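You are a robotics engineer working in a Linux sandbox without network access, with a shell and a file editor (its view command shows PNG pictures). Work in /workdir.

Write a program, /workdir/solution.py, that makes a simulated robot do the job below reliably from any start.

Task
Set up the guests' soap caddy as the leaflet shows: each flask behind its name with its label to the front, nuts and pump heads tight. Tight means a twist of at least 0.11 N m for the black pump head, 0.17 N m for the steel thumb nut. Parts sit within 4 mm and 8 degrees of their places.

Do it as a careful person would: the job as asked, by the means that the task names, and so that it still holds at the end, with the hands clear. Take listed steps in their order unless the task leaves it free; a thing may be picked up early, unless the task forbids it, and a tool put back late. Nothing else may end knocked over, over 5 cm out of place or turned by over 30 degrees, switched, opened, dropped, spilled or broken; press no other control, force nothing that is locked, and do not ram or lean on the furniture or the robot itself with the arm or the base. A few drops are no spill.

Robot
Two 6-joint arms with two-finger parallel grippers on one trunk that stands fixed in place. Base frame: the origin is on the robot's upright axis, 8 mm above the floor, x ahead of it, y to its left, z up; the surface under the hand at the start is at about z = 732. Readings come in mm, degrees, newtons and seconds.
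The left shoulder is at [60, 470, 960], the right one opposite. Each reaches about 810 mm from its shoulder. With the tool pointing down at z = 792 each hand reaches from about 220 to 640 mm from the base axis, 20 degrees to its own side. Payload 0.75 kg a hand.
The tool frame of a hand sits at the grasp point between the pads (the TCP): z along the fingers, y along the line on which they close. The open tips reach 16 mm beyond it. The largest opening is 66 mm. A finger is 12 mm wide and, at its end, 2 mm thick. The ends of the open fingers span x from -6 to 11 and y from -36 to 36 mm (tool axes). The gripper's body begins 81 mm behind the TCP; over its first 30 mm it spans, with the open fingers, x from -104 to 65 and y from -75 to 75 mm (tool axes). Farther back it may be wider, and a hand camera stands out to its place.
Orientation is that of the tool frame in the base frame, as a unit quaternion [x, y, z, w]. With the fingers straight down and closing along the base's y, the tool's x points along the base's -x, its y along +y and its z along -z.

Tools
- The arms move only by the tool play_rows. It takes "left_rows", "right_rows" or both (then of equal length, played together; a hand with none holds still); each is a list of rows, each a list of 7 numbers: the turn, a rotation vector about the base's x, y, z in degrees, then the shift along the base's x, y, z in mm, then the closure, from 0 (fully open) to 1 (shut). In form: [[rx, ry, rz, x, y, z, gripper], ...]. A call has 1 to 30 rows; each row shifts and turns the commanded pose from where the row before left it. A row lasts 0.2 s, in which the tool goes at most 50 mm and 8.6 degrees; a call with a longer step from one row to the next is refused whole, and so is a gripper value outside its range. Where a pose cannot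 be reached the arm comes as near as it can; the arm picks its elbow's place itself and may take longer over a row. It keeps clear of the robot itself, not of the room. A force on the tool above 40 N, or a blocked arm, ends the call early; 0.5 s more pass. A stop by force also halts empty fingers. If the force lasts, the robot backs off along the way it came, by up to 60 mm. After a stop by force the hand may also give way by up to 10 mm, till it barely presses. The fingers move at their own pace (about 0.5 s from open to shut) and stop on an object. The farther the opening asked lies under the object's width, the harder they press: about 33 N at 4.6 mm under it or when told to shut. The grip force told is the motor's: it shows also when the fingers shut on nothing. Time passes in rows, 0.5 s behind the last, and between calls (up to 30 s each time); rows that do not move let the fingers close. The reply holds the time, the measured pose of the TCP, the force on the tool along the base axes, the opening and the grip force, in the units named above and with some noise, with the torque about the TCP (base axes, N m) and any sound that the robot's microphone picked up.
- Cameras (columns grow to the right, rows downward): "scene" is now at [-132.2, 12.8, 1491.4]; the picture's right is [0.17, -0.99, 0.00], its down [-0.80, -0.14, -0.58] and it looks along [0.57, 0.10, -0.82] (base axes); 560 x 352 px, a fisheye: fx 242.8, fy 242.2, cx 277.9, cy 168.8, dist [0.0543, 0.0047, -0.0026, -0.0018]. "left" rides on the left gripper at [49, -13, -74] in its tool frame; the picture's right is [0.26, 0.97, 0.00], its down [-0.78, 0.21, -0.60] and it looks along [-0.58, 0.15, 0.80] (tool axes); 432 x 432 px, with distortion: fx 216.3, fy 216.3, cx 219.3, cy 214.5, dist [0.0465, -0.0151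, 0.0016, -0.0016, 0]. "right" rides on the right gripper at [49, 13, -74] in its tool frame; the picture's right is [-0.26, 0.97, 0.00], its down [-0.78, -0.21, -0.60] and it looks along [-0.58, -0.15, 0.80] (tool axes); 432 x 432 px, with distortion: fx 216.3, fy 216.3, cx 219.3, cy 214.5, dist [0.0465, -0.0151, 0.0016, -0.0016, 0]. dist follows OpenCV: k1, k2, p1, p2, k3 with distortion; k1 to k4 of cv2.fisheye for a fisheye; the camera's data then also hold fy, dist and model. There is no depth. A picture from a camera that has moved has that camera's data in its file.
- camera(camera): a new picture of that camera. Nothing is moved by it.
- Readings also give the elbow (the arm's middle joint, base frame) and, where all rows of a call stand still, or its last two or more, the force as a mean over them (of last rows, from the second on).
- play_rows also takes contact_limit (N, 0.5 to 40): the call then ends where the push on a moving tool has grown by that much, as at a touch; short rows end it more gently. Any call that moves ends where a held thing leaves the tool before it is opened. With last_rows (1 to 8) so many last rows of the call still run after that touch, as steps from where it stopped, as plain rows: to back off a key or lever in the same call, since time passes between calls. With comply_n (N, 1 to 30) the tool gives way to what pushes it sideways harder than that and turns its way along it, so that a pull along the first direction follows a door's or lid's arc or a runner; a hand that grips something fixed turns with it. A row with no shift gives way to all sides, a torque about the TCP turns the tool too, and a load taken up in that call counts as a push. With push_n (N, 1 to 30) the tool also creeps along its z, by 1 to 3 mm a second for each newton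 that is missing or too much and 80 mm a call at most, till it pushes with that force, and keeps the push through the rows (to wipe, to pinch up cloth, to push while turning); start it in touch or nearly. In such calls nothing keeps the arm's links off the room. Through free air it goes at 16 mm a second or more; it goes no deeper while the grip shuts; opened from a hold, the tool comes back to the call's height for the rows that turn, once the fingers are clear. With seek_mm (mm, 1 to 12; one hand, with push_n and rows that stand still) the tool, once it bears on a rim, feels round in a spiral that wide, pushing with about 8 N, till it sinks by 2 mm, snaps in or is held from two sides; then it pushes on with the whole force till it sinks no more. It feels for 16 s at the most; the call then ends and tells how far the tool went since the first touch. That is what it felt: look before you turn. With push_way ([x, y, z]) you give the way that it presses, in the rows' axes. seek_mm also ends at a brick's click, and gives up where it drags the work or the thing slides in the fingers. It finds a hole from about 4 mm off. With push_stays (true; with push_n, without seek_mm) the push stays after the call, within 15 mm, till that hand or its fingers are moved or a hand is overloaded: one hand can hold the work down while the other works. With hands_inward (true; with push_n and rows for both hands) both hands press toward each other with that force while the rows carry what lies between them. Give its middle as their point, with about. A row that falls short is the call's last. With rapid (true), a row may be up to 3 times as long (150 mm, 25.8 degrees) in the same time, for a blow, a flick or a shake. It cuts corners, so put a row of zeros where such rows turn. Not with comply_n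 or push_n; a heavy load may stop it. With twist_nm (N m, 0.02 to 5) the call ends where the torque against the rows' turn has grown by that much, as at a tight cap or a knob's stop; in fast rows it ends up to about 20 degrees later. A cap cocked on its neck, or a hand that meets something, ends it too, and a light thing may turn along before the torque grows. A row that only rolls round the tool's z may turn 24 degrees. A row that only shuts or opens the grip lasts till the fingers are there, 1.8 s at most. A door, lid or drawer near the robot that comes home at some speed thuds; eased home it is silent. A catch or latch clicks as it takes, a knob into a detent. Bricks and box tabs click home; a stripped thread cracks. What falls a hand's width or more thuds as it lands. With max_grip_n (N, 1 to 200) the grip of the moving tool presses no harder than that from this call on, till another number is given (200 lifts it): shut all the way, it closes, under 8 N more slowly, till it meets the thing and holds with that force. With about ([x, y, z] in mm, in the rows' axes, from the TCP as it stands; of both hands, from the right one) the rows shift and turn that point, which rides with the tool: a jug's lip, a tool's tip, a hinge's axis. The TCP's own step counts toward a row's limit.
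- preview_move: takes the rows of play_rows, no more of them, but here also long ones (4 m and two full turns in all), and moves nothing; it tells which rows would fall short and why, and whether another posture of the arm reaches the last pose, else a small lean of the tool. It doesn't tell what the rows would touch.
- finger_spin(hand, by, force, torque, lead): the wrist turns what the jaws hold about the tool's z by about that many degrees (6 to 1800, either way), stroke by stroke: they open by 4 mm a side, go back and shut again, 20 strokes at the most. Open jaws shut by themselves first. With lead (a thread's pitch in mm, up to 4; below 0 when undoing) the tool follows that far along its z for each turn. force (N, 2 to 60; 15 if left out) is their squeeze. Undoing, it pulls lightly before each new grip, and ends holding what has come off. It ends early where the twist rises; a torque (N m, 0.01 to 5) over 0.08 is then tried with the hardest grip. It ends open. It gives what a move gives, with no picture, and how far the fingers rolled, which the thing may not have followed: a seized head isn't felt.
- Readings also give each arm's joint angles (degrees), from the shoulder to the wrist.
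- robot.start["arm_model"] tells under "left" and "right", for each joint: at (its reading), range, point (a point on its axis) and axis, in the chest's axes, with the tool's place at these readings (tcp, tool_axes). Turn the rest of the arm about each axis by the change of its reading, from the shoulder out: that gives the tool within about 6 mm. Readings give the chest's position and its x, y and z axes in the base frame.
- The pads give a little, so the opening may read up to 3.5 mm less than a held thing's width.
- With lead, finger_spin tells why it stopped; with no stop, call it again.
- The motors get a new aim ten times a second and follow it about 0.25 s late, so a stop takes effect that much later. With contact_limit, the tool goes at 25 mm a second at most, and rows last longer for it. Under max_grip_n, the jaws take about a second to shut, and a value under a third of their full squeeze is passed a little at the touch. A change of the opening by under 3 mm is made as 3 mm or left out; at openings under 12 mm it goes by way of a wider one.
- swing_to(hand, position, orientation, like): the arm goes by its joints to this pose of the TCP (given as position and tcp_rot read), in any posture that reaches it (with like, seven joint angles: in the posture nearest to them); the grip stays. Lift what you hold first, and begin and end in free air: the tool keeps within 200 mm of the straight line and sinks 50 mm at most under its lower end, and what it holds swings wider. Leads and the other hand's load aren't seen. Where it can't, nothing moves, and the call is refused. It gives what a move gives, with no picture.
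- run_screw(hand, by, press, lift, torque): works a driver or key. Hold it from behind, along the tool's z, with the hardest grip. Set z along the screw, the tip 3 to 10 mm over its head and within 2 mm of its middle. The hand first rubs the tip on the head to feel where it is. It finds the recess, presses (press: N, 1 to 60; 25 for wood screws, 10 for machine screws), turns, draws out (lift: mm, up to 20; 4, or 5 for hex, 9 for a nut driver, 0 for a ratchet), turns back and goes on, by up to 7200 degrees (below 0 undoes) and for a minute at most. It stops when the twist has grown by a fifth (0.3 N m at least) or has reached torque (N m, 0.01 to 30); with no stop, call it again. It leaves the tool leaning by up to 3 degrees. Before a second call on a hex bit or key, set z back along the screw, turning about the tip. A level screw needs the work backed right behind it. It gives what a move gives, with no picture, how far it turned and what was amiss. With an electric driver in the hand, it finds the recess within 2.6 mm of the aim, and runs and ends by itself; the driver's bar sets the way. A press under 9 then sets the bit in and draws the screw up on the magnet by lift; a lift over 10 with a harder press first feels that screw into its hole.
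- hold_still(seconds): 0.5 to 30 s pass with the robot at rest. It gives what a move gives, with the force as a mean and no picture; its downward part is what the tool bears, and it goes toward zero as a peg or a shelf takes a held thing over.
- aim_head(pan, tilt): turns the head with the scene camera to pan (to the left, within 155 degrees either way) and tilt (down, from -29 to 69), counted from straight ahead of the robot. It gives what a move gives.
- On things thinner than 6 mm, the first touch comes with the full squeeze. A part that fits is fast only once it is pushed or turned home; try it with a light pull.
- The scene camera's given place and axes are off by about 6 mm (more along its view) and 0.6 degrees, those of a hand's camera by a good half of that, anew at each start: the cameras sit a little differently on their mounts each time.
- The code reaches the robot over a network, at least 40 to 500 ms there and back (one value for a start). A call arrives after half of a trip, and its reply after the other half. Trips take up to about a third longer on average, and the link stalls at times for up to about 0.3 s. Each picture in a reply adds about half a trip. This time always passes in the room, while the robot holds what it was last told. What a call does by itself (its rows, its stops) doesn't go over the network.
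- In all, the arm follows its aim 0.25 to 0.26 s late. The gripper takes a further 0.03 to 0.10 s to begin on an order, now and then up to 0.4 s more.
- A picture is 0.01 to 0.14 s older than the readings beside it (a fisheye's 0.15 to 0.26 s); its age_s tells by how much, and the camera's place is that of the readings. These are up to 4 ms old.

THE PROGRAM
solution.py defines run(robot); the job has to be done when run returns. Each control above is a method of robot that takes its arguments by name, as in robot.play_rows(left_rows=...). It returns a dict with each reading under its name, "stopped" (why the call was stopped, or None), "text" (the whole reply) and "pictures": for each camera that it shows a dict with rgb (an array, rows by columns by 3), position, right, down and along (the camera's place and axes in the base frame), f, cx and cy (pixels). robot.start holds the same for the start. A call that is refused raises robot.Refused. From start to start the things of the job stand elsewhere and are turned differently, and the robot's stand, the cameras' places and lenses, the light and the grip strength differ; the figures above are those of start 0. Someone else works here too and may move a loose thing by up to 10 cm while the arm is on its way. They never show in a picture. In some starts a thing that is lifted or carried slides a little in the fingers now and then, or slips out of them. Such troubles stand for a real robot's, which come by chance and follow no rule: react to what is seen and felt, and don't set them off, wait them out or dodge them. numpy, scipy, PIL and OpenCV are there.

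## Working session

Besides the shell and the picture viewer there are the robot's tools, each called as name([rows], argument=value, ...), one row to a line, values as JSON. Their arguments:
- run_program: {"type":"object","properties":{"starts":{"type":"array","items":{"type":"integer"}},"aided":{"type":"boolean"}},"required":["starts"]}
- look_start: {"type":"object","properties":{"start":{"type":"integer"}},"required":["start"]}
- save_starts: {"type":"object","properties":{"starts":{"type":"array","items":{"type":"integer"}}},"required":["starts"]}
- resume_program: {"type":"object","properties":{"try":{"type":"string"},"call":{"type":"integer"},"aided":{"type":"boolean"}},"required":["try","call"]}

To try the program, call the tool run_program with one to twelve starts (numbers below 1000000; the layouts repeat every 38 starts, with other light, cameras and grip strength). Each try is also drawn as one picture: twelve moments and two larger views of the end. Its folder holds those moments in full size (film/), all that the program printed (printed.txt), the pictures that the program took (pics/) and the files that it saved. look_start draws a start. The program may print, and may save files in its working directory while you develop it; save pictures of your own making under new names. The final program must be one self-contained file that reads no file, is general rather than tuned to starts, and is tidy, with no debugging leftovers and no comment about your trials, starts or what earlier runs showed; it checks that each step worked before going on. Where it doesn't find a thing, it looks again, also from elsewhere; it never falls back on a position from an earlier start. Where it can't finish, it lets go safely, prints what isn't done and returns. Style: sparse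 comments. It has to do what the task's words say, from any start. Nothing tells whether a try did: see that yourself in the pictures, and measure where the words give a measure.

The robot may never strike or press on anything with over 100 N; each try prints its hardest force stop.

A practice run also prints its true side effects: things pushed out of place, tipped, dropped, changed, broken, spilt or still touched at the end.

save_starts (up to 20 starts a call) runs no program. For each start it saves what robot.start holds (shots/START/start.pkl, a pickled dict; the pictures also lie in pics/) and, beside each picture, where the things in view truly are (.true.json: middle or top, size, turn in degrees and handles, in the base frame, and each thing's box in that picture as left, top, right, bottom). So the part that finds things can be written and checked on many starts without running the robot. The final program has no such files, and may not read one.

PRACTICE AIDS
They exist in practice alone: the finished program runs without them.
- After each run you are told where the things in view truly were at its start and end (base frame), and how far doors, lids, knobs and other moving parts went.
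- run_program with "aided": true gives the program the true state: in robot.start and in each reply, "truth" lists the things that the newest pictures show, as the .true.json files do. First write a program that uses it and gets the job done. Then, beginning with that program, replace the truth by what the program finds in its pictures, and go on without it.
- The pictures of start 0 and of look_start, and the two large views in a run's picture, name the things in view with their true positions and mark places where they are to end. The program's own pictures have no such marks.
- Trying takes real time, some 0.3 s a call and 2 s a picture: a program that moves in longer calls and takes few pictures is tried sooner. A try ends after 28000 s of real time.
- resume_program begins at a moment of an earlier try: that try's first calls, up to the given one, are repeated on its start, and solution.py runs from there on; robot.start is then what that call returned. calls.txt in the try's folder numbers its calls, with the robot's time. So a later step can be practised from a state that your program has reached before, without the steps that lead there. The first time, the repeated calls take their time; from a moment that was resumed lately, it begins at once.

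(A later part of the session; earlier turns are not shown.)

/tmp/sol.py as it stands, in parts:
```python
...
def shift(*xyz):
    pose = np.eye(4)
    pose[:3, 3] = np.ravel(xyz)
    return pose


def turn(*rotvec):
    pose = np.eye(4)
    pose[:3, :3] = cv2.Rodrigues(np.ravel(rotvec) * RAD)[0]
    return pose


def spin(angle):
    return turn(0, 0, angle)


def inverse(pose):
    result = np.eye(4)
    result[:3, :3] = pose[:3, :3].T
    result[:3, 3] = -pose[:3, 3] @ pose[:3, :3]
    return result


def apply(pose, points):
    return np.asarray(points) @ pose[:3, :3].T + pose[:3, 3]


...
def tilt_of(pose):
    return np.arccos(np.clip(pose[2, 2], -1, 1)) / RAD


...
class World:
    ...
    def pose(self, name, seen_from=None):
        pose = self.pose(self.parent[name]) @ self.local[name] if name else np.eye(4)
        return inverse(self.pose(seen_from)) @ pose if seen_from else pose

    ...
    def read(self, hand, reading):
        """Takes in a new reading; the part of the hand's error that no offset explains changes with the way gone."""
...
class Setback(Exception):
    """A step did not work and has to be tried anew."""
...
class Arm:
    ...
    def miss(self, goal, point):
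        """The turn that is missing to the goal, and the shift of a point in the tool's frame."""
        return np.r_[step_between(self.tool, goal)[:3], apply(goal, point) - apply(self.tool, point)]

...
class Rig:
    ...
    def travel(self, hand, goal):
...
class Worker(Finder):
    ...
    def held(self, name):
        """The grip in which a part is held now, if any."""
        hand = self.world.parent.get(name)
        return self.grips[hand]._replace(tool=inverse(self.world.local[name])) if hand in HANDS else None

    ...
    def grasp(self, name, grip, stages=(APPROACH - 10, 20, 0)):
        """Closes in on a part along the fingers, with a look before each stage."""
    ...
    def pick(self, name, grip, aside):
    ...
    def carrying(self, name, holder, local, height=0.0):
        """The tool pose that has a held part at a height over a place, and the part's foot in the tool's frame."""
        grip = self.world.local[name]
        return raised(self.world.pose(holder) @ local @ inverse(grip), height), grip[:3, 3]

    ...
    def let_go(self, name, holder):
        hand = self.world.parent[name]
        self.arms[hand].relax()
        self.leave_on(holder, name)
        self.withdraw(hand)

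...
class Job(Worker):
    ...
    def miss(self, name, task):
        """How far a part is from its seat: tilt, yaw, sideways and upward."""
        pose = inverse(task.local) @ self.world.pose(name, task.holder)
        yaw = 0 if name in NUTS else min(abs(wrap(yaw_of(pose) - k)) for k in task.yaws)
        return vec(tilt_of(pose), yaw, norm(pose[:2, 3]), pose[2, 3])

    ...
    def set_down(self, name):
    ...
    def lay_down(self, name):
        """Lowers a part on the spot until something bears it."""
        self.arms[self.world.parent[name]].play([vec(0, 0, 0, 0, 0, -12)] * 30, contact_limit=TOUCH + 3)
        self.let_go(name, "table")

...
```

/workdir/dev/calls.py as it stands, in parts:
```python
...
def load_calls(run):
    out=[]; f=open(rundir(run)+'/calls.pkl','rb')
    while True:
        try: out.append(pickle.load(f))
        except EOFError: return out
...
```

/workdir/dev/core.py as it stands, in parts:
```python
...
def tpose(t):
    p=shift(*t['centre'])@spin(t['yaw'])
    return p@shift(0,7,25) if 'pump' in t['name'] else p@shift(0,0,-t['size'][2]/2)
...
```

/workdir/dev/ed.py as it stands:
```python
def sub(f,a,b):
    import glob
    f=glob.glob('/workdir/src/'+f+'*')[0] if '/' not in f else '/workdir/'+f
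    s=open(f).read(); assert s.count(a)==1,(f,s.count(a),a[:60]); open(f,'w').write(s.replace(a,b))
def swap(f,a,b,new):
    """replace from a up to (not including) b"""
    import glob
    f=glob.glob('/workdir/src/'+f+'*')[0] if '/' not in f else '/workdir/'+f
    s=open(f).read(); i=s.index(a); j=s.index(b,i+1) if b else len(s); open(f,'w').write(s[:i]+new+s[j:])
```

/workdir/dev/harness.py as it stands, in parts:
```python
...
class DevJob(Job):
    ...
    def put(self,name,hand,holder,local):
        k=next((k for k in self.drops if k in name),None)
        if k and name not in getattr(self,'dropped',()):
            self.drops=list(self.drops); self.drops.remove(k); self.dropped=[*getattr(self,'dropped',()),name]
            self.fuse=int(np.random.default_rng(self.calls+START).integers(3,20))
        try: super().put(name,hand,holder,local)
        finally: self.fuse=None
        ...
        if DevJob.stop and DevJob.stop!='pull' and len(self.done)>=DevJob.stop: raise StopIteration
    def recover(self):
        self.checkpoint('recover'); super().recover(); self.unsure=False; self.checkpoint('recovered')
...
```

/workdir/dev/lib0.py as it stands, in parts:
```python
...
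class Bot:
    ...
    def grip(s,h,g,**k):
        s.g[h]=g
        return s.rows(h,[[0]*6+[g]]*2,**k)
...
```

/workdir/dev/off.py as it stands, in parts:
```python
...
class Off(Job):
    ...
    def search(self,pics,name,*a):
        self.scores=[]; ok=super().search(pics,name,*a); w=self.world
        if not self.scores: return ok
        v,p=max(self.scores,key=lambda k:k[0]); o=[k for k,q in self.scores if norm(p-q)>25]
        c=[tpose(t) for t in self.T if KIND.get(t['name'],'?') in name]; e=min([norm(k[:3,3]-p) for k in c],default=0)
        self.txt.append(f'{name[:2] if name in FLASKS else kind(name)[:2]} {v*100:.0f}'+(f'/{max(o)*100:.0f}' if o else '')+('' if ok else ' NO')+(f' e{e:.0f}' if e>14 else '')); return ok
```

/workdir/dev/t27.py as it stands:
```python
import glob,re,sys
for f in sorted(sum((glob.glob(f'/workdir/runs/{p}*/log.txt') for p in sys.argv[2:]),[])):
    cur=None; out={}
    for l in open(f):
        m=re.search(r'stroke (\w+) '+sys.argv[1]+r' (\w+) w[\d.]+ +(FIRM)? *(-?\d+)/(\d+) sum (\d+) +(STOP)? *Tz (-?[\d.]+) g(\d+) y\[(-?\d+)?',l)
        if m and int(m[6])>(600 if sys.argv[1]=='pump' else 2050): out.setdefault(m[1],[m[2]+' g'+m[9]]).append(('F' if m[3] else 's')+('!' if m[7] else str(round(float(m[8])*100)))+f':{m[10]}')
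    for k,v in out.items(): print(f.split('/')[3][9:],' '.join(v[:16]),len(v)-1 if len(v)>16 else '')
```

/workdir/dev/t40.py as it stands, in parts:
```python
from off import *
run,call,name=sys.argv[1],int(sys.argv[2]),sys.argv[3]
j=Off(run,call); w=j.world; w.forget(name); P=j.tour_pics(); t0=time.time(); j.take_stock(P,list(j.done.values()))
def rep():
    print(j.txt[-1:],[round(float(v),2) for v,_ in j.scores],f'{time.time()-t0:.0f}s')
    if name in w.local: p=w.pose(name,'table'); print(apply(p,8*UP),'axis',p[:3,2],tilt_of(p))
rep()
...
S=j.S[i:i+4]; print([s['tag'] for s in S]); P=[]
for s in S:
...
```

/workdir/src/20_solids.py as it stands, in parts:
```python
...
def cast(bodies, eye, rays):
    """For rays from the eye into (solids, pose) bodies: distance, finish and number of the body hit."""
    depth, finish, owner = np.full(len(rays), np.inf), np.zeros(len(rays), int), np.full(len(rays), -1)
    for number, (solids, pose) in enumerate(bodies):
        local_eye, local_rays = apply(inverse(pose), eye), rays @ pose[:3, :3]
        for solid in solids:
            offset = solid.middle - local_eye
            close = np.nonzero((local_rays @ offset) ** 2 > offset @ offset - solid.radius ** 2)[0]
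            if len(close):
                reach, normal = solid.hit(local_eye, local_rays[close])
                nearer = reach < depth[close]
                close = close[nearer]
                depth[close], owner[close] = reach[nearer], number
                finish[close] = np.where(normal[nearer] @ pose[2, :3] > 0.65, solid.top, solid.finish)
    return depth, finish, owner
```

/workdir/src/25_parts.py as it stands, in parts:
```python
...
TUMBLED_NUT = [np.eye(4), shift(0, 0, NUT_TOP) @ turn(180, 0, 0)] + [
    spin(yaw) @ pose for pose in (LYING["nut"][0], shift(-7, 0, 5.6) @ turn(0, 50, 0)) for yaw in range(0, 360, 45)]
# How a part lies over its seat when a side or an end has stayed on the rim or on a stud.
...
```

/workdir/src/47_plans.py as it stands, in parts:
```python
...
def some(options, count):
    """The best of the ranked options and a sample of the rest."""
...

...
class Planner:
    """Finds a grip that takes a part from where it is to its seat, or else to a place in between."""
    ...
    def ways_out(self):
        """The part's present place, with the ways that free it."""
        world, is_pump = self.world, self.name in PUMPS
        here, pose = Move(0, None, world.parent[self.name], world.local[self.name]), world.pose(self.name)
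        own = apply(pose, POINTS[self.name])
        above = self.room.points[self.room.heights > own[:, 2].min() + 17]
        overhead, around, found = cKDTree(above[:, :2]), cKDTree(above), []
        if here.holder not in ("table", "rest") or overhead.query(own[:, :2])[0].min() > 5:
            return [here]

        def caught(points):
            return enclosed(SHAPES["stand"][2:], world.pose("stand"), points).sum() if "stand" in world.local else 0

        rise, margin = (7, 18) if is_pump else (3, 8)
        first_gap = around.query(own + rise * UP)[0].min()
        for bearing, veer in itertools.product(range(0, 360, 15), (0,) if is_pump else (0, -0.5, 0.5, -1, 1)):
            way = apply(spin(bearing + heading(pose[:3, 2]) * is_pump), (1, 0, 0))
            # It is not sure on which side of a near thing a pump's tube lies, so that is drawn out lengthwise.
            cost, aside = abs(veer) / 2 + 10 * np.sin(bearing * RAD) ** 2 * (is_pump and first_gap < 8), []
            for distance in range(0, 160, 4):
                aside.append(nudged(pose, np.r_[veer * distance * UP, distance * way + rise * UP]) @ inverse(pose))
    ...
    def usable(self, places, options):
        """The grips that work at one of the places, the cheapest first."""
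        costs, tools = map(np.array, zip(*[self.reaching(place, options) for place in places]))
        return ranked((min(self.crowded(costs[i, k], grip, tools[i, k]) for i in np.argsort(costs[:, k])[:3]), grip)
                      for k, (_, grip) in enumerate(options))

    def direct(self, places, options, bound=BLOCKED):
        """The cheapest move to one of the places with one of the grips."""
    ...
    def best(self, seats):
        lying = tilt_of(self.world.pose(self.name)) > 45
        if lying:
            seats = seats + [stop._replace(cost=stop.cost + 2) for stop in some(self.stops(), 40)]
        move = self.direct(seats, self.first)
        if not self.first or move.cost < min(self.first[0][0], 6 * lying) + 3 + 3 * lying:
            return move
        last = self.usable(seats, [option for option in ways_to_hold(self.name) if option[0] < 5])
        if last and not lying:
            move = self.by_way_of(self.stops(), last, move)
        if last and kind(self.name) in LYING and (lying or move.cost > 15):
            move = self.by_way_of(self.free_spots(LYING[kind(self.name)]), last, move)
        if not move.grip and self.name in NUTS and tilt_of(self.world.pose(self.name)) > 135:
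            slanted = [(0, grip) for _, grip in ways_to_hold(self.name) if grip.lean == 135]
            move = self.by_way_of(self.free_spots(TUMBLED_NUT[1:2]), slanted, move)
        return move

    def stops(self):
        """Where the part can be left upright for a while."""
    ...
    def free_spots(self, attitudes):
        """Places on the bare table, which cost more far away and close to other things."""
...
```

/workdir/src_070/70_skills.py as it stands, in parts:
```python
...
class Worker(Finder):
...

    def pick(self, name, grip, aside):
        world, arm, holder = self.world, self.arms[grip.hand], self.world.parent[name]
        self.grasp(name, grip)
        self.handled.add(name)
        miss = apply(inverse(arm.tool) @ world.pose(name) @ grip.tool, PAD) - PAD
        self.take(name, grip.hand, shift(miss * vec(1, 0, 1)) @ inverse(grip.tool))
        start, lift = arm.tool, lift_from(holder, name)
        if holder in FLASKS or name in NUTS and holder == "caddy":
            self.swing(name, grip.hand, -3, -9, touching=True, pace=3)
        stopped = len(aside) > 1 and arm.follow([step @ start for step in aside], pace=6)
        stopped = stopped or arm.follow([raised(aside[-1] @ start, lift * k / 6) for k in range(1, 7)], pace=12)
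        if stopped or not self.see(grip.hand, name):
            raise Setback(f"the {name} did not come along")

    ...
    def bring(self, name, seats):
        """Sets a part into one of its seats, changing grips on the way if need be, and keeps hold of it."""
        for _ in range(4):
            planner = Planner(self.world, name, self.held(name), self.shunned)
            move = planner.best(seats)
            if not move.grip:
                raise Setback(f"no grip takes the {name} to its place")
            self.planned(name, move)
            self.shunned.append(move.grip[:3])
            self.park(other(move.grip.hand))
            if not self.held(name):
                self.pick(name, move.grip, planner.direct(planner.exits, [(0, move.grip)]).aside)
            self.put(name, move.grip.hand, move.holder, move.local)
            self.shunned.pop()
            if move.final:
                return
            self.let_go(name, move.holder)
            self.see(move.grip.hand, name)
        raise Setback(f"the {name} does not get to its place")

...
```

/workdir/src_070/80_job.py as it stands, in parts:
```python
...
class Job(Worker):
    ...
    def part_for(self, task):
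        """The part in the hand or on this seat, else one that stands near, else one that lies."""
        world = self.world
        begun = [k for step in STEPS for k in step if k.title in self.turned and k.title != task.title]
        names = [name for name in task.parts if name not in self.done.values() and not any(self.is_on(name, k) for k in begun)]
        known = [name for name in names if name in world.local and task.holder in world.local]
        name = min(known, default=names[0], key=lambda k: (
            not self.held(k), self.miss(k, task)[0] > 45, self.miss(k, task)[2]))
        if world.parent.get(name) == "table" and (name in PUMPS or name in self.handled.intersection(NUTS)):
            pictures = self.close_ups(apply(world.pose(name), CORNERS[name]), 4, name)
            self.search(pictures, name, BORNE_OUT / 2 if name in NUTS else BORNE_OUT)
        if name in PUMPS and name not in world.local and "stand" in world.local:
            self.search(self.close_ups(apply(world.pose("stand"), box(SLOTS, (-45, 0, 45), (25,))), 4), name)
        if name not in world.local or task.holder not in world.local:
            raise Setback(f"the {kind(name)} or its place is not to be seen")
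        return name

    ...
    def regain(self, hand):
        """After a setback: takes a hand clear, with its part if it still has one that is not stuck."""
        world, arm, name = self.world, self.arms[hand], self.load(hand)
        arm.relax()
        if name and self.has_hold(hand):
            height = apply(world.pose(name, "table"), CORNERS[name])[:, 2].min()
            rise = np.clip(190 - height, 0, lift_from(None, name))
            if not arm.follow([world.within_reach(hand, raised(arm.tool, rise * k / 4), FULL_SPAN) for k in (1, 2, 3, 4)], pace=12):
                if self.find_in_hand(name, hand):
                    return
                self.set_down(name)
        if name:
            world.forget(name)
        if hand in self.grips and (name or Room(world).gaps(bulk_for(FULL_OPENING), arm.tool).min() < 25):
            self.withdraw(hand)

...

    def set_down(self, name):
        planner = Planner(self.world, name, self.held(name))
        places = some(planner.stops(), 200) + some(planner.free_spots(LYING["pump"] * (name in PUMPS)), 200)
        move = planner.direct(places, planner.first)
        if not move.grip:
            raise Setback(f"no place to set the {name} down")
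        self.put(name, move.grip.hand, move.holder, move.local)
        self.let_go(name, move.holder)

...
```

```bash
cd /workdir/dev; cat > e1.py <<'EOF'
from ed import *
sub('20','> 0.65, solid.top','> 0.69, solid.top')
sub('25','shift(-7, 0, 5.6) @ turn(0, 50, 0)','shift(-7, 0, 5) @ turn(0, 45, 0)')
sub('47','lying = tilt_of(self.world.pose(self.name)) > 45','lying = tilt_of(self.world.pose(self.name)) > 40')
sub('80','self.miss(k, task)[0] > 45','self.miss(k, task)[0] > 40')
sub('80','''                    return
                self.set_down(name)''','''                    return
                self.set_down(name, by_touch=True)''')
swap('80','    def set_down','    def recover','''    def set_down(self, name, by_touch=False):
        """Puts a part aside; by touch alone if it is not known how it sits in the hand."""
        planner = Planner(self.world, name, self.held(name))
        places = [] if by_touch and name in PUMPS else some(planner.stops(), 200)
        move = planner.direct(places + some(planner.free_spots(LYING["pump"] * (name in PUMPS)), 200), planner.first)
        if not move.grip:
            raise Setback(f"no place to set the {name} down")
        if by_touch:
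            self.travel(move.grip.hand, self.carrying(name, move.holder, move.local, 30 if name in NUTS else 70)[0])
            return self.lay_down(name)
        self.put(name, move.grip.hand, move.holder, move.local)
        self.let_go(name, move.holder)

''')
EOF
python3 e1.py; timeout 300 python3 t40.py 071_start451 278 "second nut"; timeout 300 python3 t40.py 071_start451 319 "second nut"; cat calls.py; cat harness.py
```

```text
['nu 33/-6'] [-0.06, -0.07, 0.27, 0.13, 0.09, 0.02, 0.03, 0.07, -0.05, -0.0, 0.08, 0.1, 0.0, 0.1, 0.24, 0.31, 0.33, 0.3, 0.22, 0.15, 0.33, 0.32] 7s
[ 428.9 -176.6   10.6] axis [-0.6  0.3  0.7] 44.99936001540887
['[309] right stand', '[312] right stand', '[315] right stand', '[319] left stand']
['nu 18/0'] [0.0, -0.11, 0.01, 0.0, 0.03, 0.02, -0.01, 0.0, -0.01, 0.04, -0.01, 0.02, -0.13, -0.08, 0.06, 0.18, 0.12, 0.14, 0.11, -0.1, 0.14, 0.14] 11s
[ 430.6 -175.9   10.6] axis [-0.6  0.3  0.7] 45.000669155438956
0 []
['nu 34/-5'] [-0.05, -0.05, 0.29, 0.19, 0.12, 0.07, 0.03, -0.02, 0.02, 0.08, 0.12, 0.12, 0.1, 0.2, 0.25, 0.31, 0.33, 0.27, 0.11, 0.1, 0.34, 0.32] 7s
[ 430.3 -175.7   10.6] axis [-0.7  0.2  0.7] 44.99930559289507
['[348] right stand', '[351] right stand', '[354] right stand', '[358] left stand']
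['nu 18/0'] [0.0, -0.1, 0.03, 0.04, 0.04, 0.02, -0.04, 0.0, 0.0, 0.01, -0.0, 0.01, -0.11, 0.0, 0.07, 0.18, 0.13, 0.13, 0.06, -0.09, 0.18] 11s
[ 430.8 -175.6   10.6] axis [-0.6  0.3  0.7] 45.001017401649406
0 []
from core import *
def load_calls(run):
    out=[]; f=open(rundir(run)+'/calls.pkl','rb')
    while True:
        try: out.append(pickle.load(f))
        except EOFError: return out
if __name__=='__main__':
    a,b=int(sys.argv[2]),int(sys.argv[3])
    for n,c,k,r,P in load_calls(sys.argv[1]):
        if a<=n<=b:
            h='left' if 'left_rows' in k or k.get('hand')=='left' else 'right'
            rows=np.array(k.get(h+'_rows',[[0]*7]))
            print(n,h[0],len(rows),rows[:,:6].sum(0),round(rows[-1,6],2),{x:y for x,y in k.items() if 'rows' not in x},'P',apply(P[h],PAD),'w',r[h+'_grip_width'],'F',r[h+'_wrist_force'],'T',r[h+'_torque'][2],(r['stopped'] or '')[:50])
from core import *
import core, traceback, re
START=int((re.findall(r'start(\d+)',os.getcwd()) or [0])[0])
class DevJob(Job):
    n=0; calls=0; truth=None
    drops=(); fuse=None
    def put(self,name,hand,holder,local):
        k=next((k for k in self.drops if k in name),None)
        if k and name not in getattr(self,'dropped',()):
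            self.drops=list(self.drops); self.drops.remove(k); self.dropped=[*getattr(self,'dropped',()),name]
            self.fuse=int(np.random.default_rng(self.calls+START).integers(3,20))
        try: super().put(name,hand,holder,local)
        finally: self.fuse=None
    def call(self,control,**k):
        if self.fuse is not None and control=='play_rows':
            h=next(h for h in HANDS if h+'_rows' in k); rows=k[h+'_rows']
            if not self.load(h): self.fuse=None
            elif len(rows)>self.fuse or len(rows)<30:
                rows=[list(r) for r in rows[:self.fuse+2]]; self.fuse=None
                for r in rows[-2:]: r[6]=1-(self.arms[h].opening+10)/66
                self.call(control,**{h+'_rows':rows}); print('!! DROP',self.load(h),'from',round(self.world.pose(self.load(h),'table')[2,3]))
                self.call(control,**{h+'_rows':[[0.]*6+[1.]]*4}); return 'injected drop'
            else: self.fuse-=len(rows)
        self.calls+=1
        super().call(control,**k); r=self.readings
        if r.get('truth'): self.truth=r['truth']
        pickle.dump((self.calls,control,k,{a:b for a,b in r.items() if a not in('pictures','text')},{h:self.world.pose(h) for h in HANDS}),open('calls.pkl','ab'))
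        if r['stopped'] and 'torque grew' not in r['stopped'] or extra(r): print('!! [%d]'%self.calls,control,r['stopped'],extra(r))
        return r['stopped']
    def snap(self,camera):
        self.calls+=1; r=self.robot.camera(camera=camera); self.last=r['pictures'][camera]
        if r.get('truth'): self.truth=r['truth']
        return Picture(camera,self.last,self.readings)
    def save(self,pic,marks=(),tag=''):
        w=self.world; d=dict(self.last)
        pickle.dump(dict(n=self.n,tag=f'[{self.calls}] {pic.camera} {tag}',hand=pic.camera,pic=d,pose=pic.pose,free=np.packbits(pic.free>.5),truth=self.truth,poses={k:w.pose(k) for k in w.local},
            reply={k:v for k,v in pic.readings.items() if k not in('pictures','truth','text')},marks=list(marks)),open('shots.pkl','ab'))
        self.n+=1
    looking=False
    def picture(self,camera):
        p=super().picture(camera)
        if not self.looking: print(f'#{self.n} [{self.calls}] {camera} plain'); self.save(p)
        return p
    def err(self,k):
        c=[tpose(t) for t in self.truth or [] if KIND.get(t['name'],'?') in k]
        return f' e{min((step_between(p,self.world.pose(k)) for p in c),key=lambda e:norm(e[3:]))[2:]}' if c else ''
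    def look(self,camera,names):
        self.looking=True
        try: pic,M=super().look(camera,names)
        finally: self.looking=False
        out=[f'{k[:6]} {m.score:.2f}/{m.length:.0f}/{m.surprise:.1f}'+(self.err(k) if k in('caddy',names[-1]) else '') for k,m in M.items() if m.length or k==names[-1]]
        print(f'#{self.n} [{self.calls}] {camera}',' | '.join(out))
        self.save(pic,[(m.outline.pixels,m.agreement) for m in M.values() if m.length],names[-1] if names else '')
        return pic,M
    def trace(self,tag,name,holder,local):
        w=self.world; h=w.parent[name]; r=self.readings
        print(f'  [{self.calls}] {tag} {name}',step_between(local,w.pose(name,holder)),*([r[h+'_wrist_force'],r[h+'_grip_width']] if h in HANDS else []))
    def checkpoint(self,tag=''):
        pickle.dump((self.world.__dict__,{h:(a.lead,a.closure) for h,a in self.arms.items()},{k:v for k,v in self.__dict__.items() if k not in('robot','world','arms','readings','last')}),open(f'state_{self.calls}.pkl','wb'))
        print('** CHECKPOINT',self.calls,'t',self.readings['time'],'cpu',round(time.process_time()),tag,flush=True)
    def restore(self,run,call):
        W,A,D=pickle.load(open(rundir(run)+f'/state_{call}.pkl','rb')); self.world.__dict__.update(W); self.__dict__.update(D); self.n=0
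        for h,(l,c) in A.items(): self.arms[h].lead,self.arms[h].closure=l,c
    def planned(self,name,m):
        g=m.grip; print(f'== [{self.calls}] {name} {g.hand} lean {g.lean} w{g.handling.width} to {m.holder} cost {m.cost:.1f}',m.local[:3,3],round(yaw_of(m.local)),m.final,flush=True)
    def stroked(self,name,task,h,angle,firmly,turned,stopped,twist):
        r=self.readings; w=self.world; T=self.truth or []; C=[t['yaw'] for t in T if ('bottle caddy' if name in NUTS else task.holder.split()[0]) in t['name']]
        y=[int(wrap(c-t["yaw"])) for t in T for c in C if kind(name) in t["name"] and norm(t["centre"]-w.pose(name)[:3,3])<35]
        print(f'  [{self.calls}] stroke {name} {h[0]}{self.grips[h].lean} w{r[h+"_grip_width"]} {"FIRM"*bool(firmly)} {turned:.0f}/{angle:.0f} sum {self.turned[task.title]:.0f} {"STOP"*bool(stopped)} Tz {twist:.2f} g{r[h+"_grip_force"]:.0f} y{y} F',np.round(r[h+'_wrist_force']),'pad',apply(inverse(w.pose(name))@w.pose(h),PAD))
        if DevJob.stop=='pull' and self.turned[task.title]>130: raise StopIteration
    def tried(self,name,score):
        if name=='step': return print('   step',score[2:])
        self.scores=getattr(self,'scores',[])+[round(float(score),2)]
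    def choose(self,pictures,name,holder,*a):
        self.scores=[]; r=super().choose(pictures,name,holder,*a)
        print('   choose',name,holder,self.scores,r,*([self.world.pose(name)[:3,3],self.err(name)] if r else [])); return r
    stop=None
    def finished(self,task):
        self.checkpoint('done '+task.title)
        if DevJob.stop and DevJob.stop!='pull' and len(self.done)>=DevJob.stop: raise StopIteration
    def recover(self):
        self.checkpoint('recover'); super().recover(); self.unsure=False; self.checkpoint('recovered')
def verdict(T):
    C=[tpose(t) for t in T if 'bottle caddy' in t['name']]; out=[]
    want={'dish':[(0,-31.1,17)],'teal':[(-62,ROW,81)],'pink':[(0,ROW,81)],'orange':[(62,ROW,81)],'lock':[(0,ROW,134)],'nut':[(x,ROW,145) for x in POSTS],'pump':[(x,ROW-7,113) for x in SLOTS]}
    for t in T if C else []:
        for k,W in want.items():
            if k in t['name']:
                e=min((apply(inverse(C[0]),t['centre'])-w for w in W),key=norm); y=wrap(t['yaw']-yaw_of(C[0]),180 if k in('dish','lock') else 1 if k=='nut' else 360)
                out.append(k[:2]+('' if norm(e)<3 and abs(e[2])<1.6 and abs(y)<5 else f'{e}/{y:.0f}'))
    return ' '.join(out)
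def devrun(robot,sec=7000,resume=None,stop=None):
    out=sys.stdout; sys.stdout=open('log.txt','w',buffering=1)
    watchdog(sec); job=DevJob(robot)
    if resume: job.restore(*resume)
    else: job.begin(); job.drops=eval(open('/workdir/dev/drops.txt').read()).get(START,())
    DevJob.stop=stop
    try: job.work()
    except StopIteration: pass
    except BaseException as e: print('!! CRASH',traceback.format_exc()); job.checkpoint('crash')
    job.finish(); job.checkpoint('end'); job.snap('scene'); sys.stdout=out
    L=open('log.txt').read().split('\n'); n=0
    O=[]
    for l in L:
        if l.startswith('** '): n=l.split()[2]
        if l.startswith(('Setback','!!')+(() if stop else ('Not done','The caddy'))):
            t=f'{n} '+l.replace('Setback at the ','').replace('play_rows ','').replace('pump head on the ','P ')[:90]
            if not O or re.sub(r'\d','',t)[:50]!=re.sub(r'\d','',O[-1])[:50]: O.append(t)
    print(*O[:7],*O[7:][-1:],sep='\n')
    print('pecks',sum('lowered' in l for l in L),'moves',sum(l.startswith('==') for l in L),'cpu',round(time.process_time()),verdict([t for t in job.truth or [] if not stop or 'bottle caddy' in t['name'] or any(KIND.get(t['name'],'?') in k for k in job.done.values())]))Traceback (most recent call last):
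  File "/workdir/dev/t40.py", line 16, in <module>
    m=p.best(seats_of(task)); t=w.pose(name)@m.grip.tool; print(m.cost,m.grip[:3],m.holder,m.final,'closing axis',t[:3,1],'z',t[:3,2])
                                             ^^^^^^^^^^^
AttributeError: 'NoneType' object has no attribute 'tool'
Traceback (most recent call last):
  File "/workdir/dev/t40.py", line 16, in <module>
    m=p.best(seats_of(task)); t=w.pose(name)@m.grip.tool; print(m.cost,m.grip[:3],m.holder,m.final,'closing axis',t[:3,1],'z',t[:3,2])
                                             ^^^^^^^^^^^
AttributeError: 'NoneType' object has no attribute 'tool'
```

```bash
cd /workdir/dev; sed -i 's/^task=next.*$/pickle.dump(w.state(),open("\/tmp\/w.pkl","wb")); why(w,name,25); print(w.pose("caddy")[:3,3],w.pose("stand")[:3,3])/' t40.py; timeout 300 python3 t40.py 071_start451 278 "second nut" 2>&1 | head -34
```

```text
['nu 33/-6'] [-0.06, -0.07, 0.27, 0.13, 0.09, 0.02, 0.03, 0.07, -0.05, -0.0, 0.08, 0.1, 0.0, 0.1, 0.24, 0.31, 0.33, 0.3, 0.22, 0.15, 0.33, 0.32] 7s
[ 428.9 -176.6   10.6] axis [-0.6  0.3  0.7] 44.99936001540887
['[309] right stand', '[312] right stand', '[315] right stand', '[319] left stand']
['nu 18/0'] [0.0, -0.11, 0.01, 0.0, 0.03, 0.02, -0.01, 0.0, -0.01, 0.04, -0.01, 0.02, -0.13, -0.08, 0.06, 0.18, 0.12, 0.14, 0.11, -0.1, 0.14, 0.14] 11s
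[ 430.6 -175.9   10.6] axis [-0.6  0.3  0.7] 45.000669155438956
right 10 [-2.  -0.5 21.8] [ 61.   45.2 102.8 -81.9  57.5 128.4] margin 22 gap -1 piece 3
right 10 [-2.1  0.  21.8] [ 61.2  46.1 100.6 -78.8  59.8 140.6] margin 21 gap -2 piece 0
right 20 [-0.4 -0.4 22.6] [  61.2   44.6  111.7 -102.4   55.9  118. ] margin 22 gap -3 piece 8
right 20 [ 0.4 -0.4 22.6] [ 51.2  34.4 111.6 -74.1  27.7  -4.8] margin 13 gap -3 piece 8
right 0 [ 3.5  0.  20.5] [ 58.6  43.  101.  -70.3  52.2 -48.1] margin 24 gap -4 piece 0
right 10 [-1.8 -1.  21.8] [ 60.5  44.1 104.9 -84.5  54.9 115.7] margin 23 gap -4 piece 3
right -10 [ 3.4  3.4 20.6] [ 60.2  43.1 107.7 -87.4  51.9 -76.1] margin 24 gap -4 piece 5
right 10 [-2.   0.5 21.8] [ 61.2  46.9  98.4 -75.5  61.7 152.5] margin 14 gap -4 piece 0
right 0 [-3.4 -0.9 20.5] [ 58.   42.5 100.8 -70.   52.3 115.8] margin 25 gap -4 piece 3
right -20 [-3.   5.2 20.2] [  51.4   34.1  115.6  -92.6   27.9 -152.4] margin 6 gap -5 piece 5
right 20 [ 0.3 -0.5 22.6] [ 52.2  34.7 114.5 -90.9  28.4  26.5] margin 13 gap -5 piece 8
right 60 [-5.  -1.3 20.3] [  38.    51.5   68.6    0.1   79.5 -129.6] margin 15 gap -5 piece 0
right 70 [-6.1 -1.6 18.4] [  35.1   57.3   59.6    6.4   89.8 -132.6] margin 9 gap -5 piece 0
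right -65 [-8.4 -2.3 13.1] [36.  55.4 62.5  3.1 85.3 48.3] margin 12 gap -5 piece 0
right 30 [-0.5  0.8 22.9] [  47.6   32.4  119.5 -119.    18.5   50.1] margin 2 gap -4 piece 8
right 0 [ 3.4  0.9 20.5] [ 58.6  42.9 101.3 -70.4  52.2 -62.9] margin 24 gap -5 piece 4
right 0 [-3.5  0.  20.5] [ 57.9  42.4 101.  -70.1  52.2 130.9] margin 25 gap -5 piece 0
right 20 [-0.3 -0.5 22.6] [  59.5   42.1  114.5 -106.8   50.5  106. ] margin 25 gap -5 piece 8
right -20 [ 3.   5.2 20.2] [  59.5   42.4  115.6 -108.    50.8  -72.2] margin 25 gap -5 piece 5
right -30 [-3.5  6.1 19.4] [  46.6   32.2  120.3 -122.1   18.3 -127.7] margin 2 gap -4 piece 5
right 90 [-8.   0.  13.5] [  26.5   61.4   59.1   26.7   93.4 -138.4] margin 4 gap -5 piece 0
right -20 [-1.6  5.8 20.2] [  53.    35.3  117.6 -105.    32.3 -124.5] margin 17 gap -5 piece 5
right 20 [ 0.1 -0.5 22.6] [  53.7   35.7  116.3 -102.9   32.5   53.7] margin 17 gap -5 piece 8
right 30 [-0.8  0.5 22.9] [ 45.8  32.8 109.5 -40.   22.  -55.9] margin 7 gap -5 piece 0
right 10 [ 1.  -1.8 21.8] [ 55.8  38.3 108.  -77.5  40.2  16.6] margin 25 gap -5 piece 8
[396.6  -0.1 735.7] [ 443.5 -324.3  735.8]
0 []
Traceback (most recent call last):
  File "/workdir/dev/t40.py", line 16, in <module>
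```

```bash
cd /workdir/dev; cat > e1.py <<'EOF'
from ed import *
sub('47','''overhead.query(own[:, :2])[0].min() > 5:
            return [here]
''','''overhead.query(own[:, :2])[0].min() > 5:
            # The pads square up a nut that lies a little askew to them.
            yaws = (0, 15, -15, 30, -30) if self.name in NUTS and 40 < tilt_of(pose) < 135 else (0,)
            middle = apply(here.local, 10 * UP)
            return [here._replace(cost=abs(k) / 8, local=shift(middle) @ spin(k) @ shift(-middle) @ here.local) for k in yaws]
''')
sub('47','np.argsort(costs[:, k])[:3]','np.argsort(costs[:, k])[:5]')
sub('70','''    def pick(self, name, grip, aside):
        world, arm, holder = self.world, self.arms[grip.hand], self.world.parent[name]
        self.grasp(name, grip)
        self.handled.add(name)
        miss = apply(inverse(arm.tool) @ world.pose(name) @ grip.tool, PAD) - PAD
''','''    def pick(self, name, grip, way_out):
        world, arm, holder, aside = self.world, self.arms[grip.hand], way_out.holder, way_out.aside
        meeting = grip._replace(tool=inverse(world.local[name]) @ way_out.local @ grip.tool)
        self.grasp(name, meeting)
        self.handled.add(name)
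        miss = apply(inverse(arm.tool) @ world.pose(name) @ meeting.tool, PAD) - PAD
''')
sub('70','[(0, move.grip)]).aside)','[(0, move.grip)]))')
EOF
python3 e1.py; sed -i 's/; why(w,name,25)//' t40.py; timeout 300 python3 t40.py 071_start451 278 "second nut" 2>&1 | tail -4;  timeout 300 python3 t40.py 071_start451 319 "second nut" 2>&1 | tail -4; ls t*.py
```

```text
[396.6  -0.1 735.7] [ 443.5 -324.3  735.8]
17 [(np.float64(2.0), 'right', 10), (np.float64(2.7), 'right', 0), (np.float64(2.8), 'right', 10), (np.float64(3.2), 'right', 0), (np.float64(3.3), 'right', 10), (np.float64(3.9), 'right', 10), (np.float64(5.6), 'right', 0), (np.float64(5.7), 'right', 0)]
6.683250066464514 ('right', Handling(width=23, opening=37, tips=4.5, lift=25, entry=3, inside=1.5), 10) table False closing axis [ 0.4  0.9 -0. ] z [ 0.7 -0.3 -0.6]
2.0232024992195266 ('right', Handling(width=23, opening=37, tips=4.5, lift=25, entry=3, inside=1.5), 10) caddy True closing axis [ 0.4  0.9 -0. ] z [ 0.7 -0.3 -0.6]
[396.6   0.2 735.6] [ 443.9 -324.5  735.7]
18 [(np.float64(2.1), 'right', 10), (np.float64(2.8), 'right', 0), (np.float64(2.9), 'right', 10), (np.float64(3.3), 'right', 0), (np.float64(3.4), 'right', 10), (np.float64(3.9), 'right', 10), (np.float64(5.7), 'right', 0), (np.float64(5.7), 'right', 0)]
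6.761399131748917 ('right', Handling(width=23, opening=37, tips=4.5, lift=25, entry=3, inside=1.5), 10) table False closing axis [ 0.4  0.9 -0. ] z [ 0.7 -0.3 -0.6]
2.1017207284054407 ('right', Handling(width=23, opening=37, tips=4.5, lift=25, entry=3, inside=1.5), 10) caddy True closing axis [ 0.4  0.9 -0. ] z [ 0.7 -0.3 -0.6]
t1.py
t10.py
t11.py
t12.py
t13.py
t14.py
t15.py
t16.py
t17.py
t18.py
t19.py
t2.py
t20.py
t21.py
t22.py
t23.py
t24.py
t25.py
t26.py
t27.py
t28.py
t29.py
t3.py
t30.py
t31.py
t32.py
t33.py
t4.py
t40.py
t41.py
t42.py
t5.py
t6.py
t7.py
t8.py
t9.py
t_413.py
t_begin.py
t_det.py
t_dish.py
t_dish2.py
t_dish3.py
t_dish4.py
t_dish5.py
t_dish6.py
t_drop.py
t_drop2.py
t_f2.py
t_find.py
t_inn.py
t_jump.py
t_lab.py
t_ly.py
t_mnt.py
t_noz.py
t_nut.py
t_p.py
t_plan.py
t_plan2.py
t_plan3.py
t_pp.py
t_pp2.py
t_pv.py
t_pv2.py
t_rng.py
t_slip.py
t_slip2.py
t_slip3.py
t_tau.py
t_tone.py
t_wo.py
tab.py
```

```bash
cd /workdir/dev; cat > t43.py <<'EOF'
from calls import *
import re
for d in sorted(glob.glob('/workdir/runs/0[4-7]*')):
    if not os.path.exists(d+'/log.txt') or not os.path.exists(d+'/calls.pkl'): continue
    L=open(d+'/log.txt').read()
    if not re.search(r'choose \w+ nut table \[([^,\]]+,){9}',L): continue
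    seen=[]; C=None; S=None; z0=None
    try: calls=load_calls(os.path.basename(d))
    except Exception as e: continue
    ck=[int(m) for m in re.findall(r'CHECKPOINT (\d+) t \S+ cpu \d+ recovered',L)]
    out=[]
    for n,c,k,r,P in calls:
        for t in r.get('truth') or []:
            if 'bottle caddy' in t['name']: C=tpose(t)
            if 'drying stand' in t['name']: S=tpose(t)
        if any(0<=a-n<22 for a in ck) and C is not None and n>60:
            for t in r.get('truth') or []:
                if 'nut' in t['name'] and all(norm(np.array(t['centre'])-s)>8 for s in seen):
                    seen.append(np.array(t['centre'])); p=apply(inverse(C),t['centre']); out.append(f'{n}:{np.round(p).astype(int)}')
        elif n<60:
            for t in r.get('truth') or []:
                if 'nut' in t['name']: seen.append(np.array(t['centre']))
    print(os.path.basename(d),'INJ' if re.search('DROP \w+ nut',L) else 'nat','FAIL' if 'Not done' in L else 'ok  ',*[o for o in out if '145]' not in o and '144]' not in o][:4])
EOF
timeout 550 python3 t43.py 2>&1 | sed -E 's/ +/ /g' | cut -c1-130
```

```text
/workdir/dev/t43.py:23: SyntaxWarning: invalid escape sequence '\w'
 print(os.path.basename(d),'INJ' if re.search('DROP \w+ nut',L) else 'nat','FAIL' if 'Not done' in L else 'ok ',*[o for o in out i
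063_start402 INJ FAIL 368:[ 78 -348 -596] 800:[ 744 -173 9]
063_start412 nat FAIL 589:[112 27 164] 593:[109 27 156] 606:[112 25 178] 764:[215 -47 8]
063_start414 INJ FAIL 280:[ -33 -103 7] 479:[207 -93 12]
063_start416 INJ FAIL
063_start421 INJ ok 333:[ 58 -81 8]
063_start422 INJ FAIL 446:[ 176 -150 8]
064_start416 INJ ok 600:[ 173 -190 8]
064_start419 INJ ok 458:[308 71 8]
064_start420 INJ FAIL 391:[187 -46 8]
064_start422 INJ FAIL 620:[120 -97 8]
065_start428 nat FAIL 539:[ 361 -257 -689]
065_start431 nat ok 
067_start446 nat ok 
067_start449 nat FAIL 324:[-111 35 147] 359:[-681 -31 12]
071_start451 nat FAIL 285:[175 36 10]
071_start462 nat ok 
```

```bash
cd /workdir/dev; timeout 300 python3 t27.py pump 071 | cut -c1-200 | tail -36; grep -nE "Setback|!!|CHECKPOINT" ../runs/071_start463/log.txt | cut -c1-170
```

```text
452 l0 g33 s!:-11 F!:-3 F!:-3 
452 l30 g33 s10:-54 s!:-6 F!:1 F!:2 
452 r20 g34 s9:-113 s24:-9 F!:0 F!:1 
453 l30 g33 s16:-64 s!:-9 F!:-8 F!:-1 
453 l45 g33 s19:-87 s27:-13 F39:0 F37:0 F!:0 F39:0 F!:0 F!:0 
453 r30 g33 s19:-14 s28:6 F!:8 F!:11 
454 l0 g32 s!:-10 F!:-1 F!:-1 
454 l20 g31 s10:-53 s15:-16 F29:-4 F!:-2 F!:-2 
454 r30 g32 s13:-125 s26:-9 F!:0 F!:-1 
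455 r30 g30 s14:-25 s!:-7 F!:1 F!:1 
455 r10 g30 s25:-7 F!:-2 F!:-2 
455 r0 g30 s27:-5 F!:1 F!:1 
457 r38 g28 s26:-11 F!:0 F!:0 
457 r20 g28 s10:-107 s14:-6 F!:-5 F!:-1 
457 r0 g28 s23:-4 F!:1 F!:0 
458 l0 g27 s!:-5 F!:2 F22:3 F!:3 F!:2 
458 l0 g26 s!:-4 F!:4 F!:4 
458 l10 g26 s6:-70 s2:-8 F3:5 F4:19 F2:32 F11:45 s!:61 F!:67 F!:66 
459 l0 g30 s27:-5 F!:-3 F!:1 
459 l0 g30 s21:-5 F!:1 F18:1 F!:1 F!:1 
459 l10 g30 s5:-47 s!:-11 F!:-2 F22:-2 F!:-2 F!:-2 
460 l0 g33 s21:-4 F!:2 F!:1 
460 r30 g33 s22:-16 F!:-4 F!:-3 
460 r20 g34 s9:-95 s27:-5 F!:-2 F!:-1 
461 r30 g33 s30:-11 F!:-1 F40:-1 F33:-1 F!:0 F45:0 F!:-1 
461 r0 g33 s!:-7 F!:0 F!:-1 
461 r0 g33 s!:-5 F!:-2 F!:0 
462 l30 g33 s11:-110 s13:-20 s6:-8 F12:5 F20:17 F!:24 F!:24 
462 r45 g34 s11:-99 s26:-17 F23:-5 F!:-4 F!:-4 
462 r38 g33 s14:-24 s!:-7 F!:-6 F!:2 
463 l0 g24 s16:0 F22:11 F14:14 F!:14 F!:14 
463 l20 g24 s11:-112 s8:-54 s!:-10 F!:-1 F!:0 
463 l45 g24 s17:-73 s10:-36 s!:-10 F26:-3 F18:-3 F!:-2 F28:-3 s!:-2 F!:-2 F!:-2 
1:** CHECKPOINT 7 t 13.4 cpu 1 recover
26:** CHECKPOINT 32 t 58.7 cpu 50 recovered
58:** CHECKPOINT 87 t 195.8 cpu 55 done drip dish
91:** CHECKPOINT 142 t 286.9 cpu 57 done orange flask
120:** CHECKPOINT 195 t 378.0 cpu 60 done pink flask
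152:** CHECKPOINT 246 t 456.6 cpu 63 done teal flask
177:** CHECKPOINT 301 t 565.3 cpu 66 done lock plate
246:** CHECKPOINT 530 t 1055.7 cpu 75 done left thumb nut
335:Setback at the right thumb nut: the hand does not get to the first nut
336:** CHECKPOINT 792 t 1579.9 cpu 85 recover
348:** CHECKPOINT 820 t 1629.9 cpu 88 recovered
388:!! [995] play_rows stopped in row 1 (left hand): the held thing left the tool; the commanded pose is now the measured one []
390:Setback at the right thumb nut: stopped in row 1 (left hand): the held thing left the tool; the commanded pose is now the measured one
391:** CHECKPOINT 995 t 1932.0 cpu 93 recover
392:!! [996] play_rows stopped in row 1 (left hand): the held thing left the tool; the commanded pose is now the measured one []
404:** CHECKPOINT 1023 t 1983.5 cpu 95 recovered
489:** CHECKPOINT 1356 t 2560.8 cpu 107 done right thumb nut
584:** CHECKPOINT 1564 t 2929.9 cpu 117 done pump head on the teal flask
684:** CHECKPOINT 1796 t 3335.4 cpu 126 done pump head on the pink flask
704:Setback at the pump head on the orange flask: the tube of the first pump does not enter the neck
705:** CHECKPOINT 1830 t 3396.9 cpu 128 recover
709:** CHECKPOINT 1837 t 3405.5 cpu 130 recovered
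786:** CHECKPOINT 2092 t 3875.8 cpu 137 done pump head on the orange flask
788:** CHECKPOINT 2099 t 3890.5 cpu 138 end
```

```bash
cd /workdir/dev; sed -n '246,489p' ../runs/071_start463/log.txt | grep -E "stroke|==|Setback|choose|lowered|pulled" | sed -E 's/ +/ /g; s/stroke first nut//' | cut -c1-130 | awk 'NR<12 || (NR>44 && NR<62) || (NR>76 && NR<92) || NR>118'; sed -n '584,684p' ../runs/071_start463/log.txt | grep -E "stroke|==" | sed -E 's/ +/ /g' | cut -c1-150 | tail -8
```

```text
== [530] first nut right lean 0 w23 to table cost 3.6 [450. -80. 0.] -135 False
 [559] lowered first nut [ 0.1 -0.2 0. 1.6 1.7 -0.5] [-1.6, -1.2, 7.7] 22.8
== [563] first nut left lean 38 w23 to caddy cost 0.9 [112. 25.2 143. ] 0 True
 [590] lowered first nut [-0. -0.1 0.1 0.3 0.8 1.2] [1.9, -2.7, 2.2] 22.8
 [595]  l38 w22.8 68/68 sum 68 Tz 0.10 g24 y[131] F [-16. 8. -1.] pad [-5.4 -0.1 15.4]
 [597] pulled first nut [ -0.1 -0.1 -0. 112.9 1. 12. ] [-14.6, 7.9, -0.3] 22.8
 [599] pulled first nut [ -0.7 0.5 -0.2 112.9 0.8 12. ] [-1.2, 0.5, -10.4] 22.8
 [607]  l38 w22.8 82/82 sum 150 Tz 0.12 g24 y[-146] F [-16. 10. 1.] pad [-2.9 0.3 14.7]
 [611]  l38 w23.2 83/82 sum 233 Tz 0.12 g24 y[-64] F [-20. 11. -0.] pad [ 0.5 -4.9 12.7]
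 [618]  l38 w22.8 83/82 sum 316 Tz 0.16 g24 y[19] F [-16. 10. 2.] pad [-2.2 1.4 14.5]
 [625]  l38 w22.8 83/82 sum 399 Tz 0.13 g24 y[100] F [-15. 9. 3.] pad [-0.7 0.5 13.7]
 [899]  l30 w23.2 FIRM 37/14 sum 2570 Tz 0.08 g24 y[70] F [-1. 1. -7.] pad [-0.2 -0.1 16.4]
 [910]  l30 w23.2 FIRM 37/14 sum 2607 Tz 0.13 g24 y[70] F [-1. 1. -5.] pad [-0.7 -0.4 17.5]
 [917]  l30 w23.6 FIRM 37/14 sum 2643 Tz 0.08 g24 y[70] F [ 3. -3. -3.] pad [ 2.4 1.2 14.7]
 [925]  l30 w23.6 FIRM 36/14 sum 2680 Tz 0.11 g24 y[70] F [-1. 0. 1.] pad [-1.3 -0.1 13.7]
 [932]  l30 w23.2 FIRM 37/14 sum 2716 Tz 0.12 g24 y[71] F [0. 0. 1.] pad [-0.4 0. 16.2]
 [940]  l30 w23.2 FIRM 36/14 sum 2753 Tz 0.10 g24 y[71] F [-6. 5. -2.] pad [-2.1 -0.9 16.4]
 [951]  l30 w16.3 FIRM 37/14 sum 2790 Tz 0.05 g2 y[71] F [-7. -1. -1.] pad [ 1.3 -1.5 23.5]
 [961]  l30 w23.6 FIRM 36/14 sum 2826 Tz 0.17 g24 y[72] F [ 6. -6. -1.] pad [ 1.2 0.9 14.6]
 [969]  l30 w23.6 FIRM 36/14 sum 2863 Tz 0.12 g24 y[72] F [ 5. -5. -3.] pad [ 0.8 1.1 13.4]
 [976]  l30 w23.6 FIRM 36/14 sum 2899 Tz 0.11 g24 y[72] F [-2. 1. -9.] pad [-1.2 -0. 14.7]
 [985]  l30 w23.2 FIRM 37/14 sum 2935 Tz 0.10 g24 y[73] F [ 2. -4. -1.] pad [ 0.2 0.8 16.3]
 [995]  l30 w0.0 FIRM 36/14 sum 2971 STOP Tz 0.07 g18 y[73] F [-1. 2. -1.] pad [-0.1 0.2 26. ]
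Setback at the right thumb nut: stopped in row 1 (left hand): the held thing left the tool; the commanded pose is now the measured
 [1037]  l30 w23.2 FIRM 37/14 sum 3008 Tz 0.13 g23 y[73] F [-3. 2. -4.] pad [-1.9 -0.5 15.2]
 [1046]  l30 w23.2 FIRM 37/14 sum 3045 Tz 0.12 g24 y[73] F [ 1. -3. 0.] pad [ 0.5 -1. 17.3]
 [1053]  l30 w23.6 FIRM 36/14 sum 3081 Tz 0.07 g24 y[73] F [ 6. -4. -0.] pad [-0.5 -0.2 14.9]
 [1061]  l30 w23.2 FIRM 36/14 sum 3118 Tz 0.08 g24 y[73] F [-3. 2. -1.] pad [-1.1 -0.1 16.1]
 [1182]  l30 w23.6 FIRM 37/14 sum 2221 Tz 0.11 g24 y[77] F [ 9. -9. -3.] pad [-0.1 0.7 15.3]
 [1190]  l30 w23.6 FIRM 37/14 sum 2258 Tz 0.07 g23 y[77] F [-1. 1. -3.] pad [-3. -0.5 14.1]
 [1199]  l30 w22.4 FIRM 36/14 sum 2294 Tz 0.11 g24 y[77] F [-6. 4. -1.] pad [-0. 0.1 19.9]
 [1207]  l30 w22.4 FIRM 36/14 sum 2331 Tz 0.08 g23 y[78] F [-5. 4. -5.] pad [-1.8 -0.7 19.8]
 [1214]  l30 w23.6 FIRM 37/14 sum 2367 Tz 0.09 g24 y[80] F [-0. 1. -3.] pad [-1.8 -0. 13.9]
 [1223]  l30 w23.2 FIRM 37/14 sum 2404 Tz 0.11 g24 y[80] F [ 2. -2. 0.] pad [-1.3 -0.3 15.8]
 [1232]  l30 w22.8 FIRM 36/14 sum 2440 Tz 0.12 g24 y[82] F [ 7. -7. 1.] pad [-0.8 -0.3 18.8]
 [1240]  l30 w23.6 FIRM 36/14 sum 2477 Tz 0.13 g24 y[83] F [ 5. -6. 0.] pad [-2.7 -0.8 14.1]
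 [1251]  l30 w23.6 FIRM 36/14 sum 2513 Tz 0.06 g24 y[84] F [ 4. -5. -6.] pad [ 0.8 0.4 15.1]
 [1258]  l30 w23.6 FIRM 37/14 sum 2550 Tz 0.14 g23 y[84] F [ 1. -2. 0.] pad [ 1. 0.6 16.5]
 [1265]  l30 w23.6 FIRM 37/14 sum 2586 Tz 0.10 g24 y[85] F [ 4. -4. -1.] pad [ 0.4 0.7 15.9]
 [1272]  l30 w23.6 FIRM 37/14 sum 2623 Tz 0.13 g24 y[85] F [ 5. -5. -1.] pad [-1.2 0.3 13.9]
 [1278]  l30 w23.6 FIRM 37/14 sum 2660 Tz 0.10 g24 y[86] F [ -3. 1. -11.] pad [-0.5 0.2 13. ]
 [1285]  l30 w23.2 FIRM 37/14 sum 2697 Tz 0.12 g24 y[85] F [ 2. -3. 0.] pad [-0.6 0.2 18.6]
 [1296]  l30 w23.6 FIRM 37/14 sum 2734 Tz 0.13 g24 y[86] F [-2. 1. -4.] pad [-1.7 -0.4 14.3]
 [1709] stroke second pump l20 w31.2 120/120 sum 242 Tz 0.11 g24 y[-120] F [-10. 6. 0.] pad [ 0.3 0.9 14.6]
 [1723] stroke second pump l20 w31.5 97/98 sum 340 Tz 0.09 g24 y[-23] F [-12. 6. 2.] pad [ 0.5 0. 14.3]
 [1735] stroke second pump l20 w30.8 135/135 sum 475 Tz 0.12 g24 y[112] F [-12. 6. 1.] pad [ 0.2 0.2 13.5]
 [1746] stroke second pump l20 w31.5 135/135 sum 610 Tz 0.11 g24 y[-112] F [-12. 6. 0.] pad [-0.3 -1.1 13. ]
 [1756] stroke second pump l20 w31.5 60/60 sum 669 Tz 0.08 g24 y[-54] F [-12. 6. -3.] pad [ 1.6 -0.9 15.8]
 [1768] stroke second pump l20 w30.8 44/45 sum 714 STOP Tz 0.03 g25 y[-10] F [ 0. -0. 1.] pad [ 0.3 1.1 13.4]
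 [1778] stroke second pump l10 w31.5 FIRM 9/14 sum 723 STOP Tz -0.02 g25 y[-1] F [-4. 2. 0.] pad [-1.5 0.1 12.6]
 [1792] stroke second pump l10 w30.8 FIRM 7/14 sum 730 STOP Tz -0.01 g24 y[0] F [-4. 3. -1.] pad [-1.3 0.1 6.9]
```

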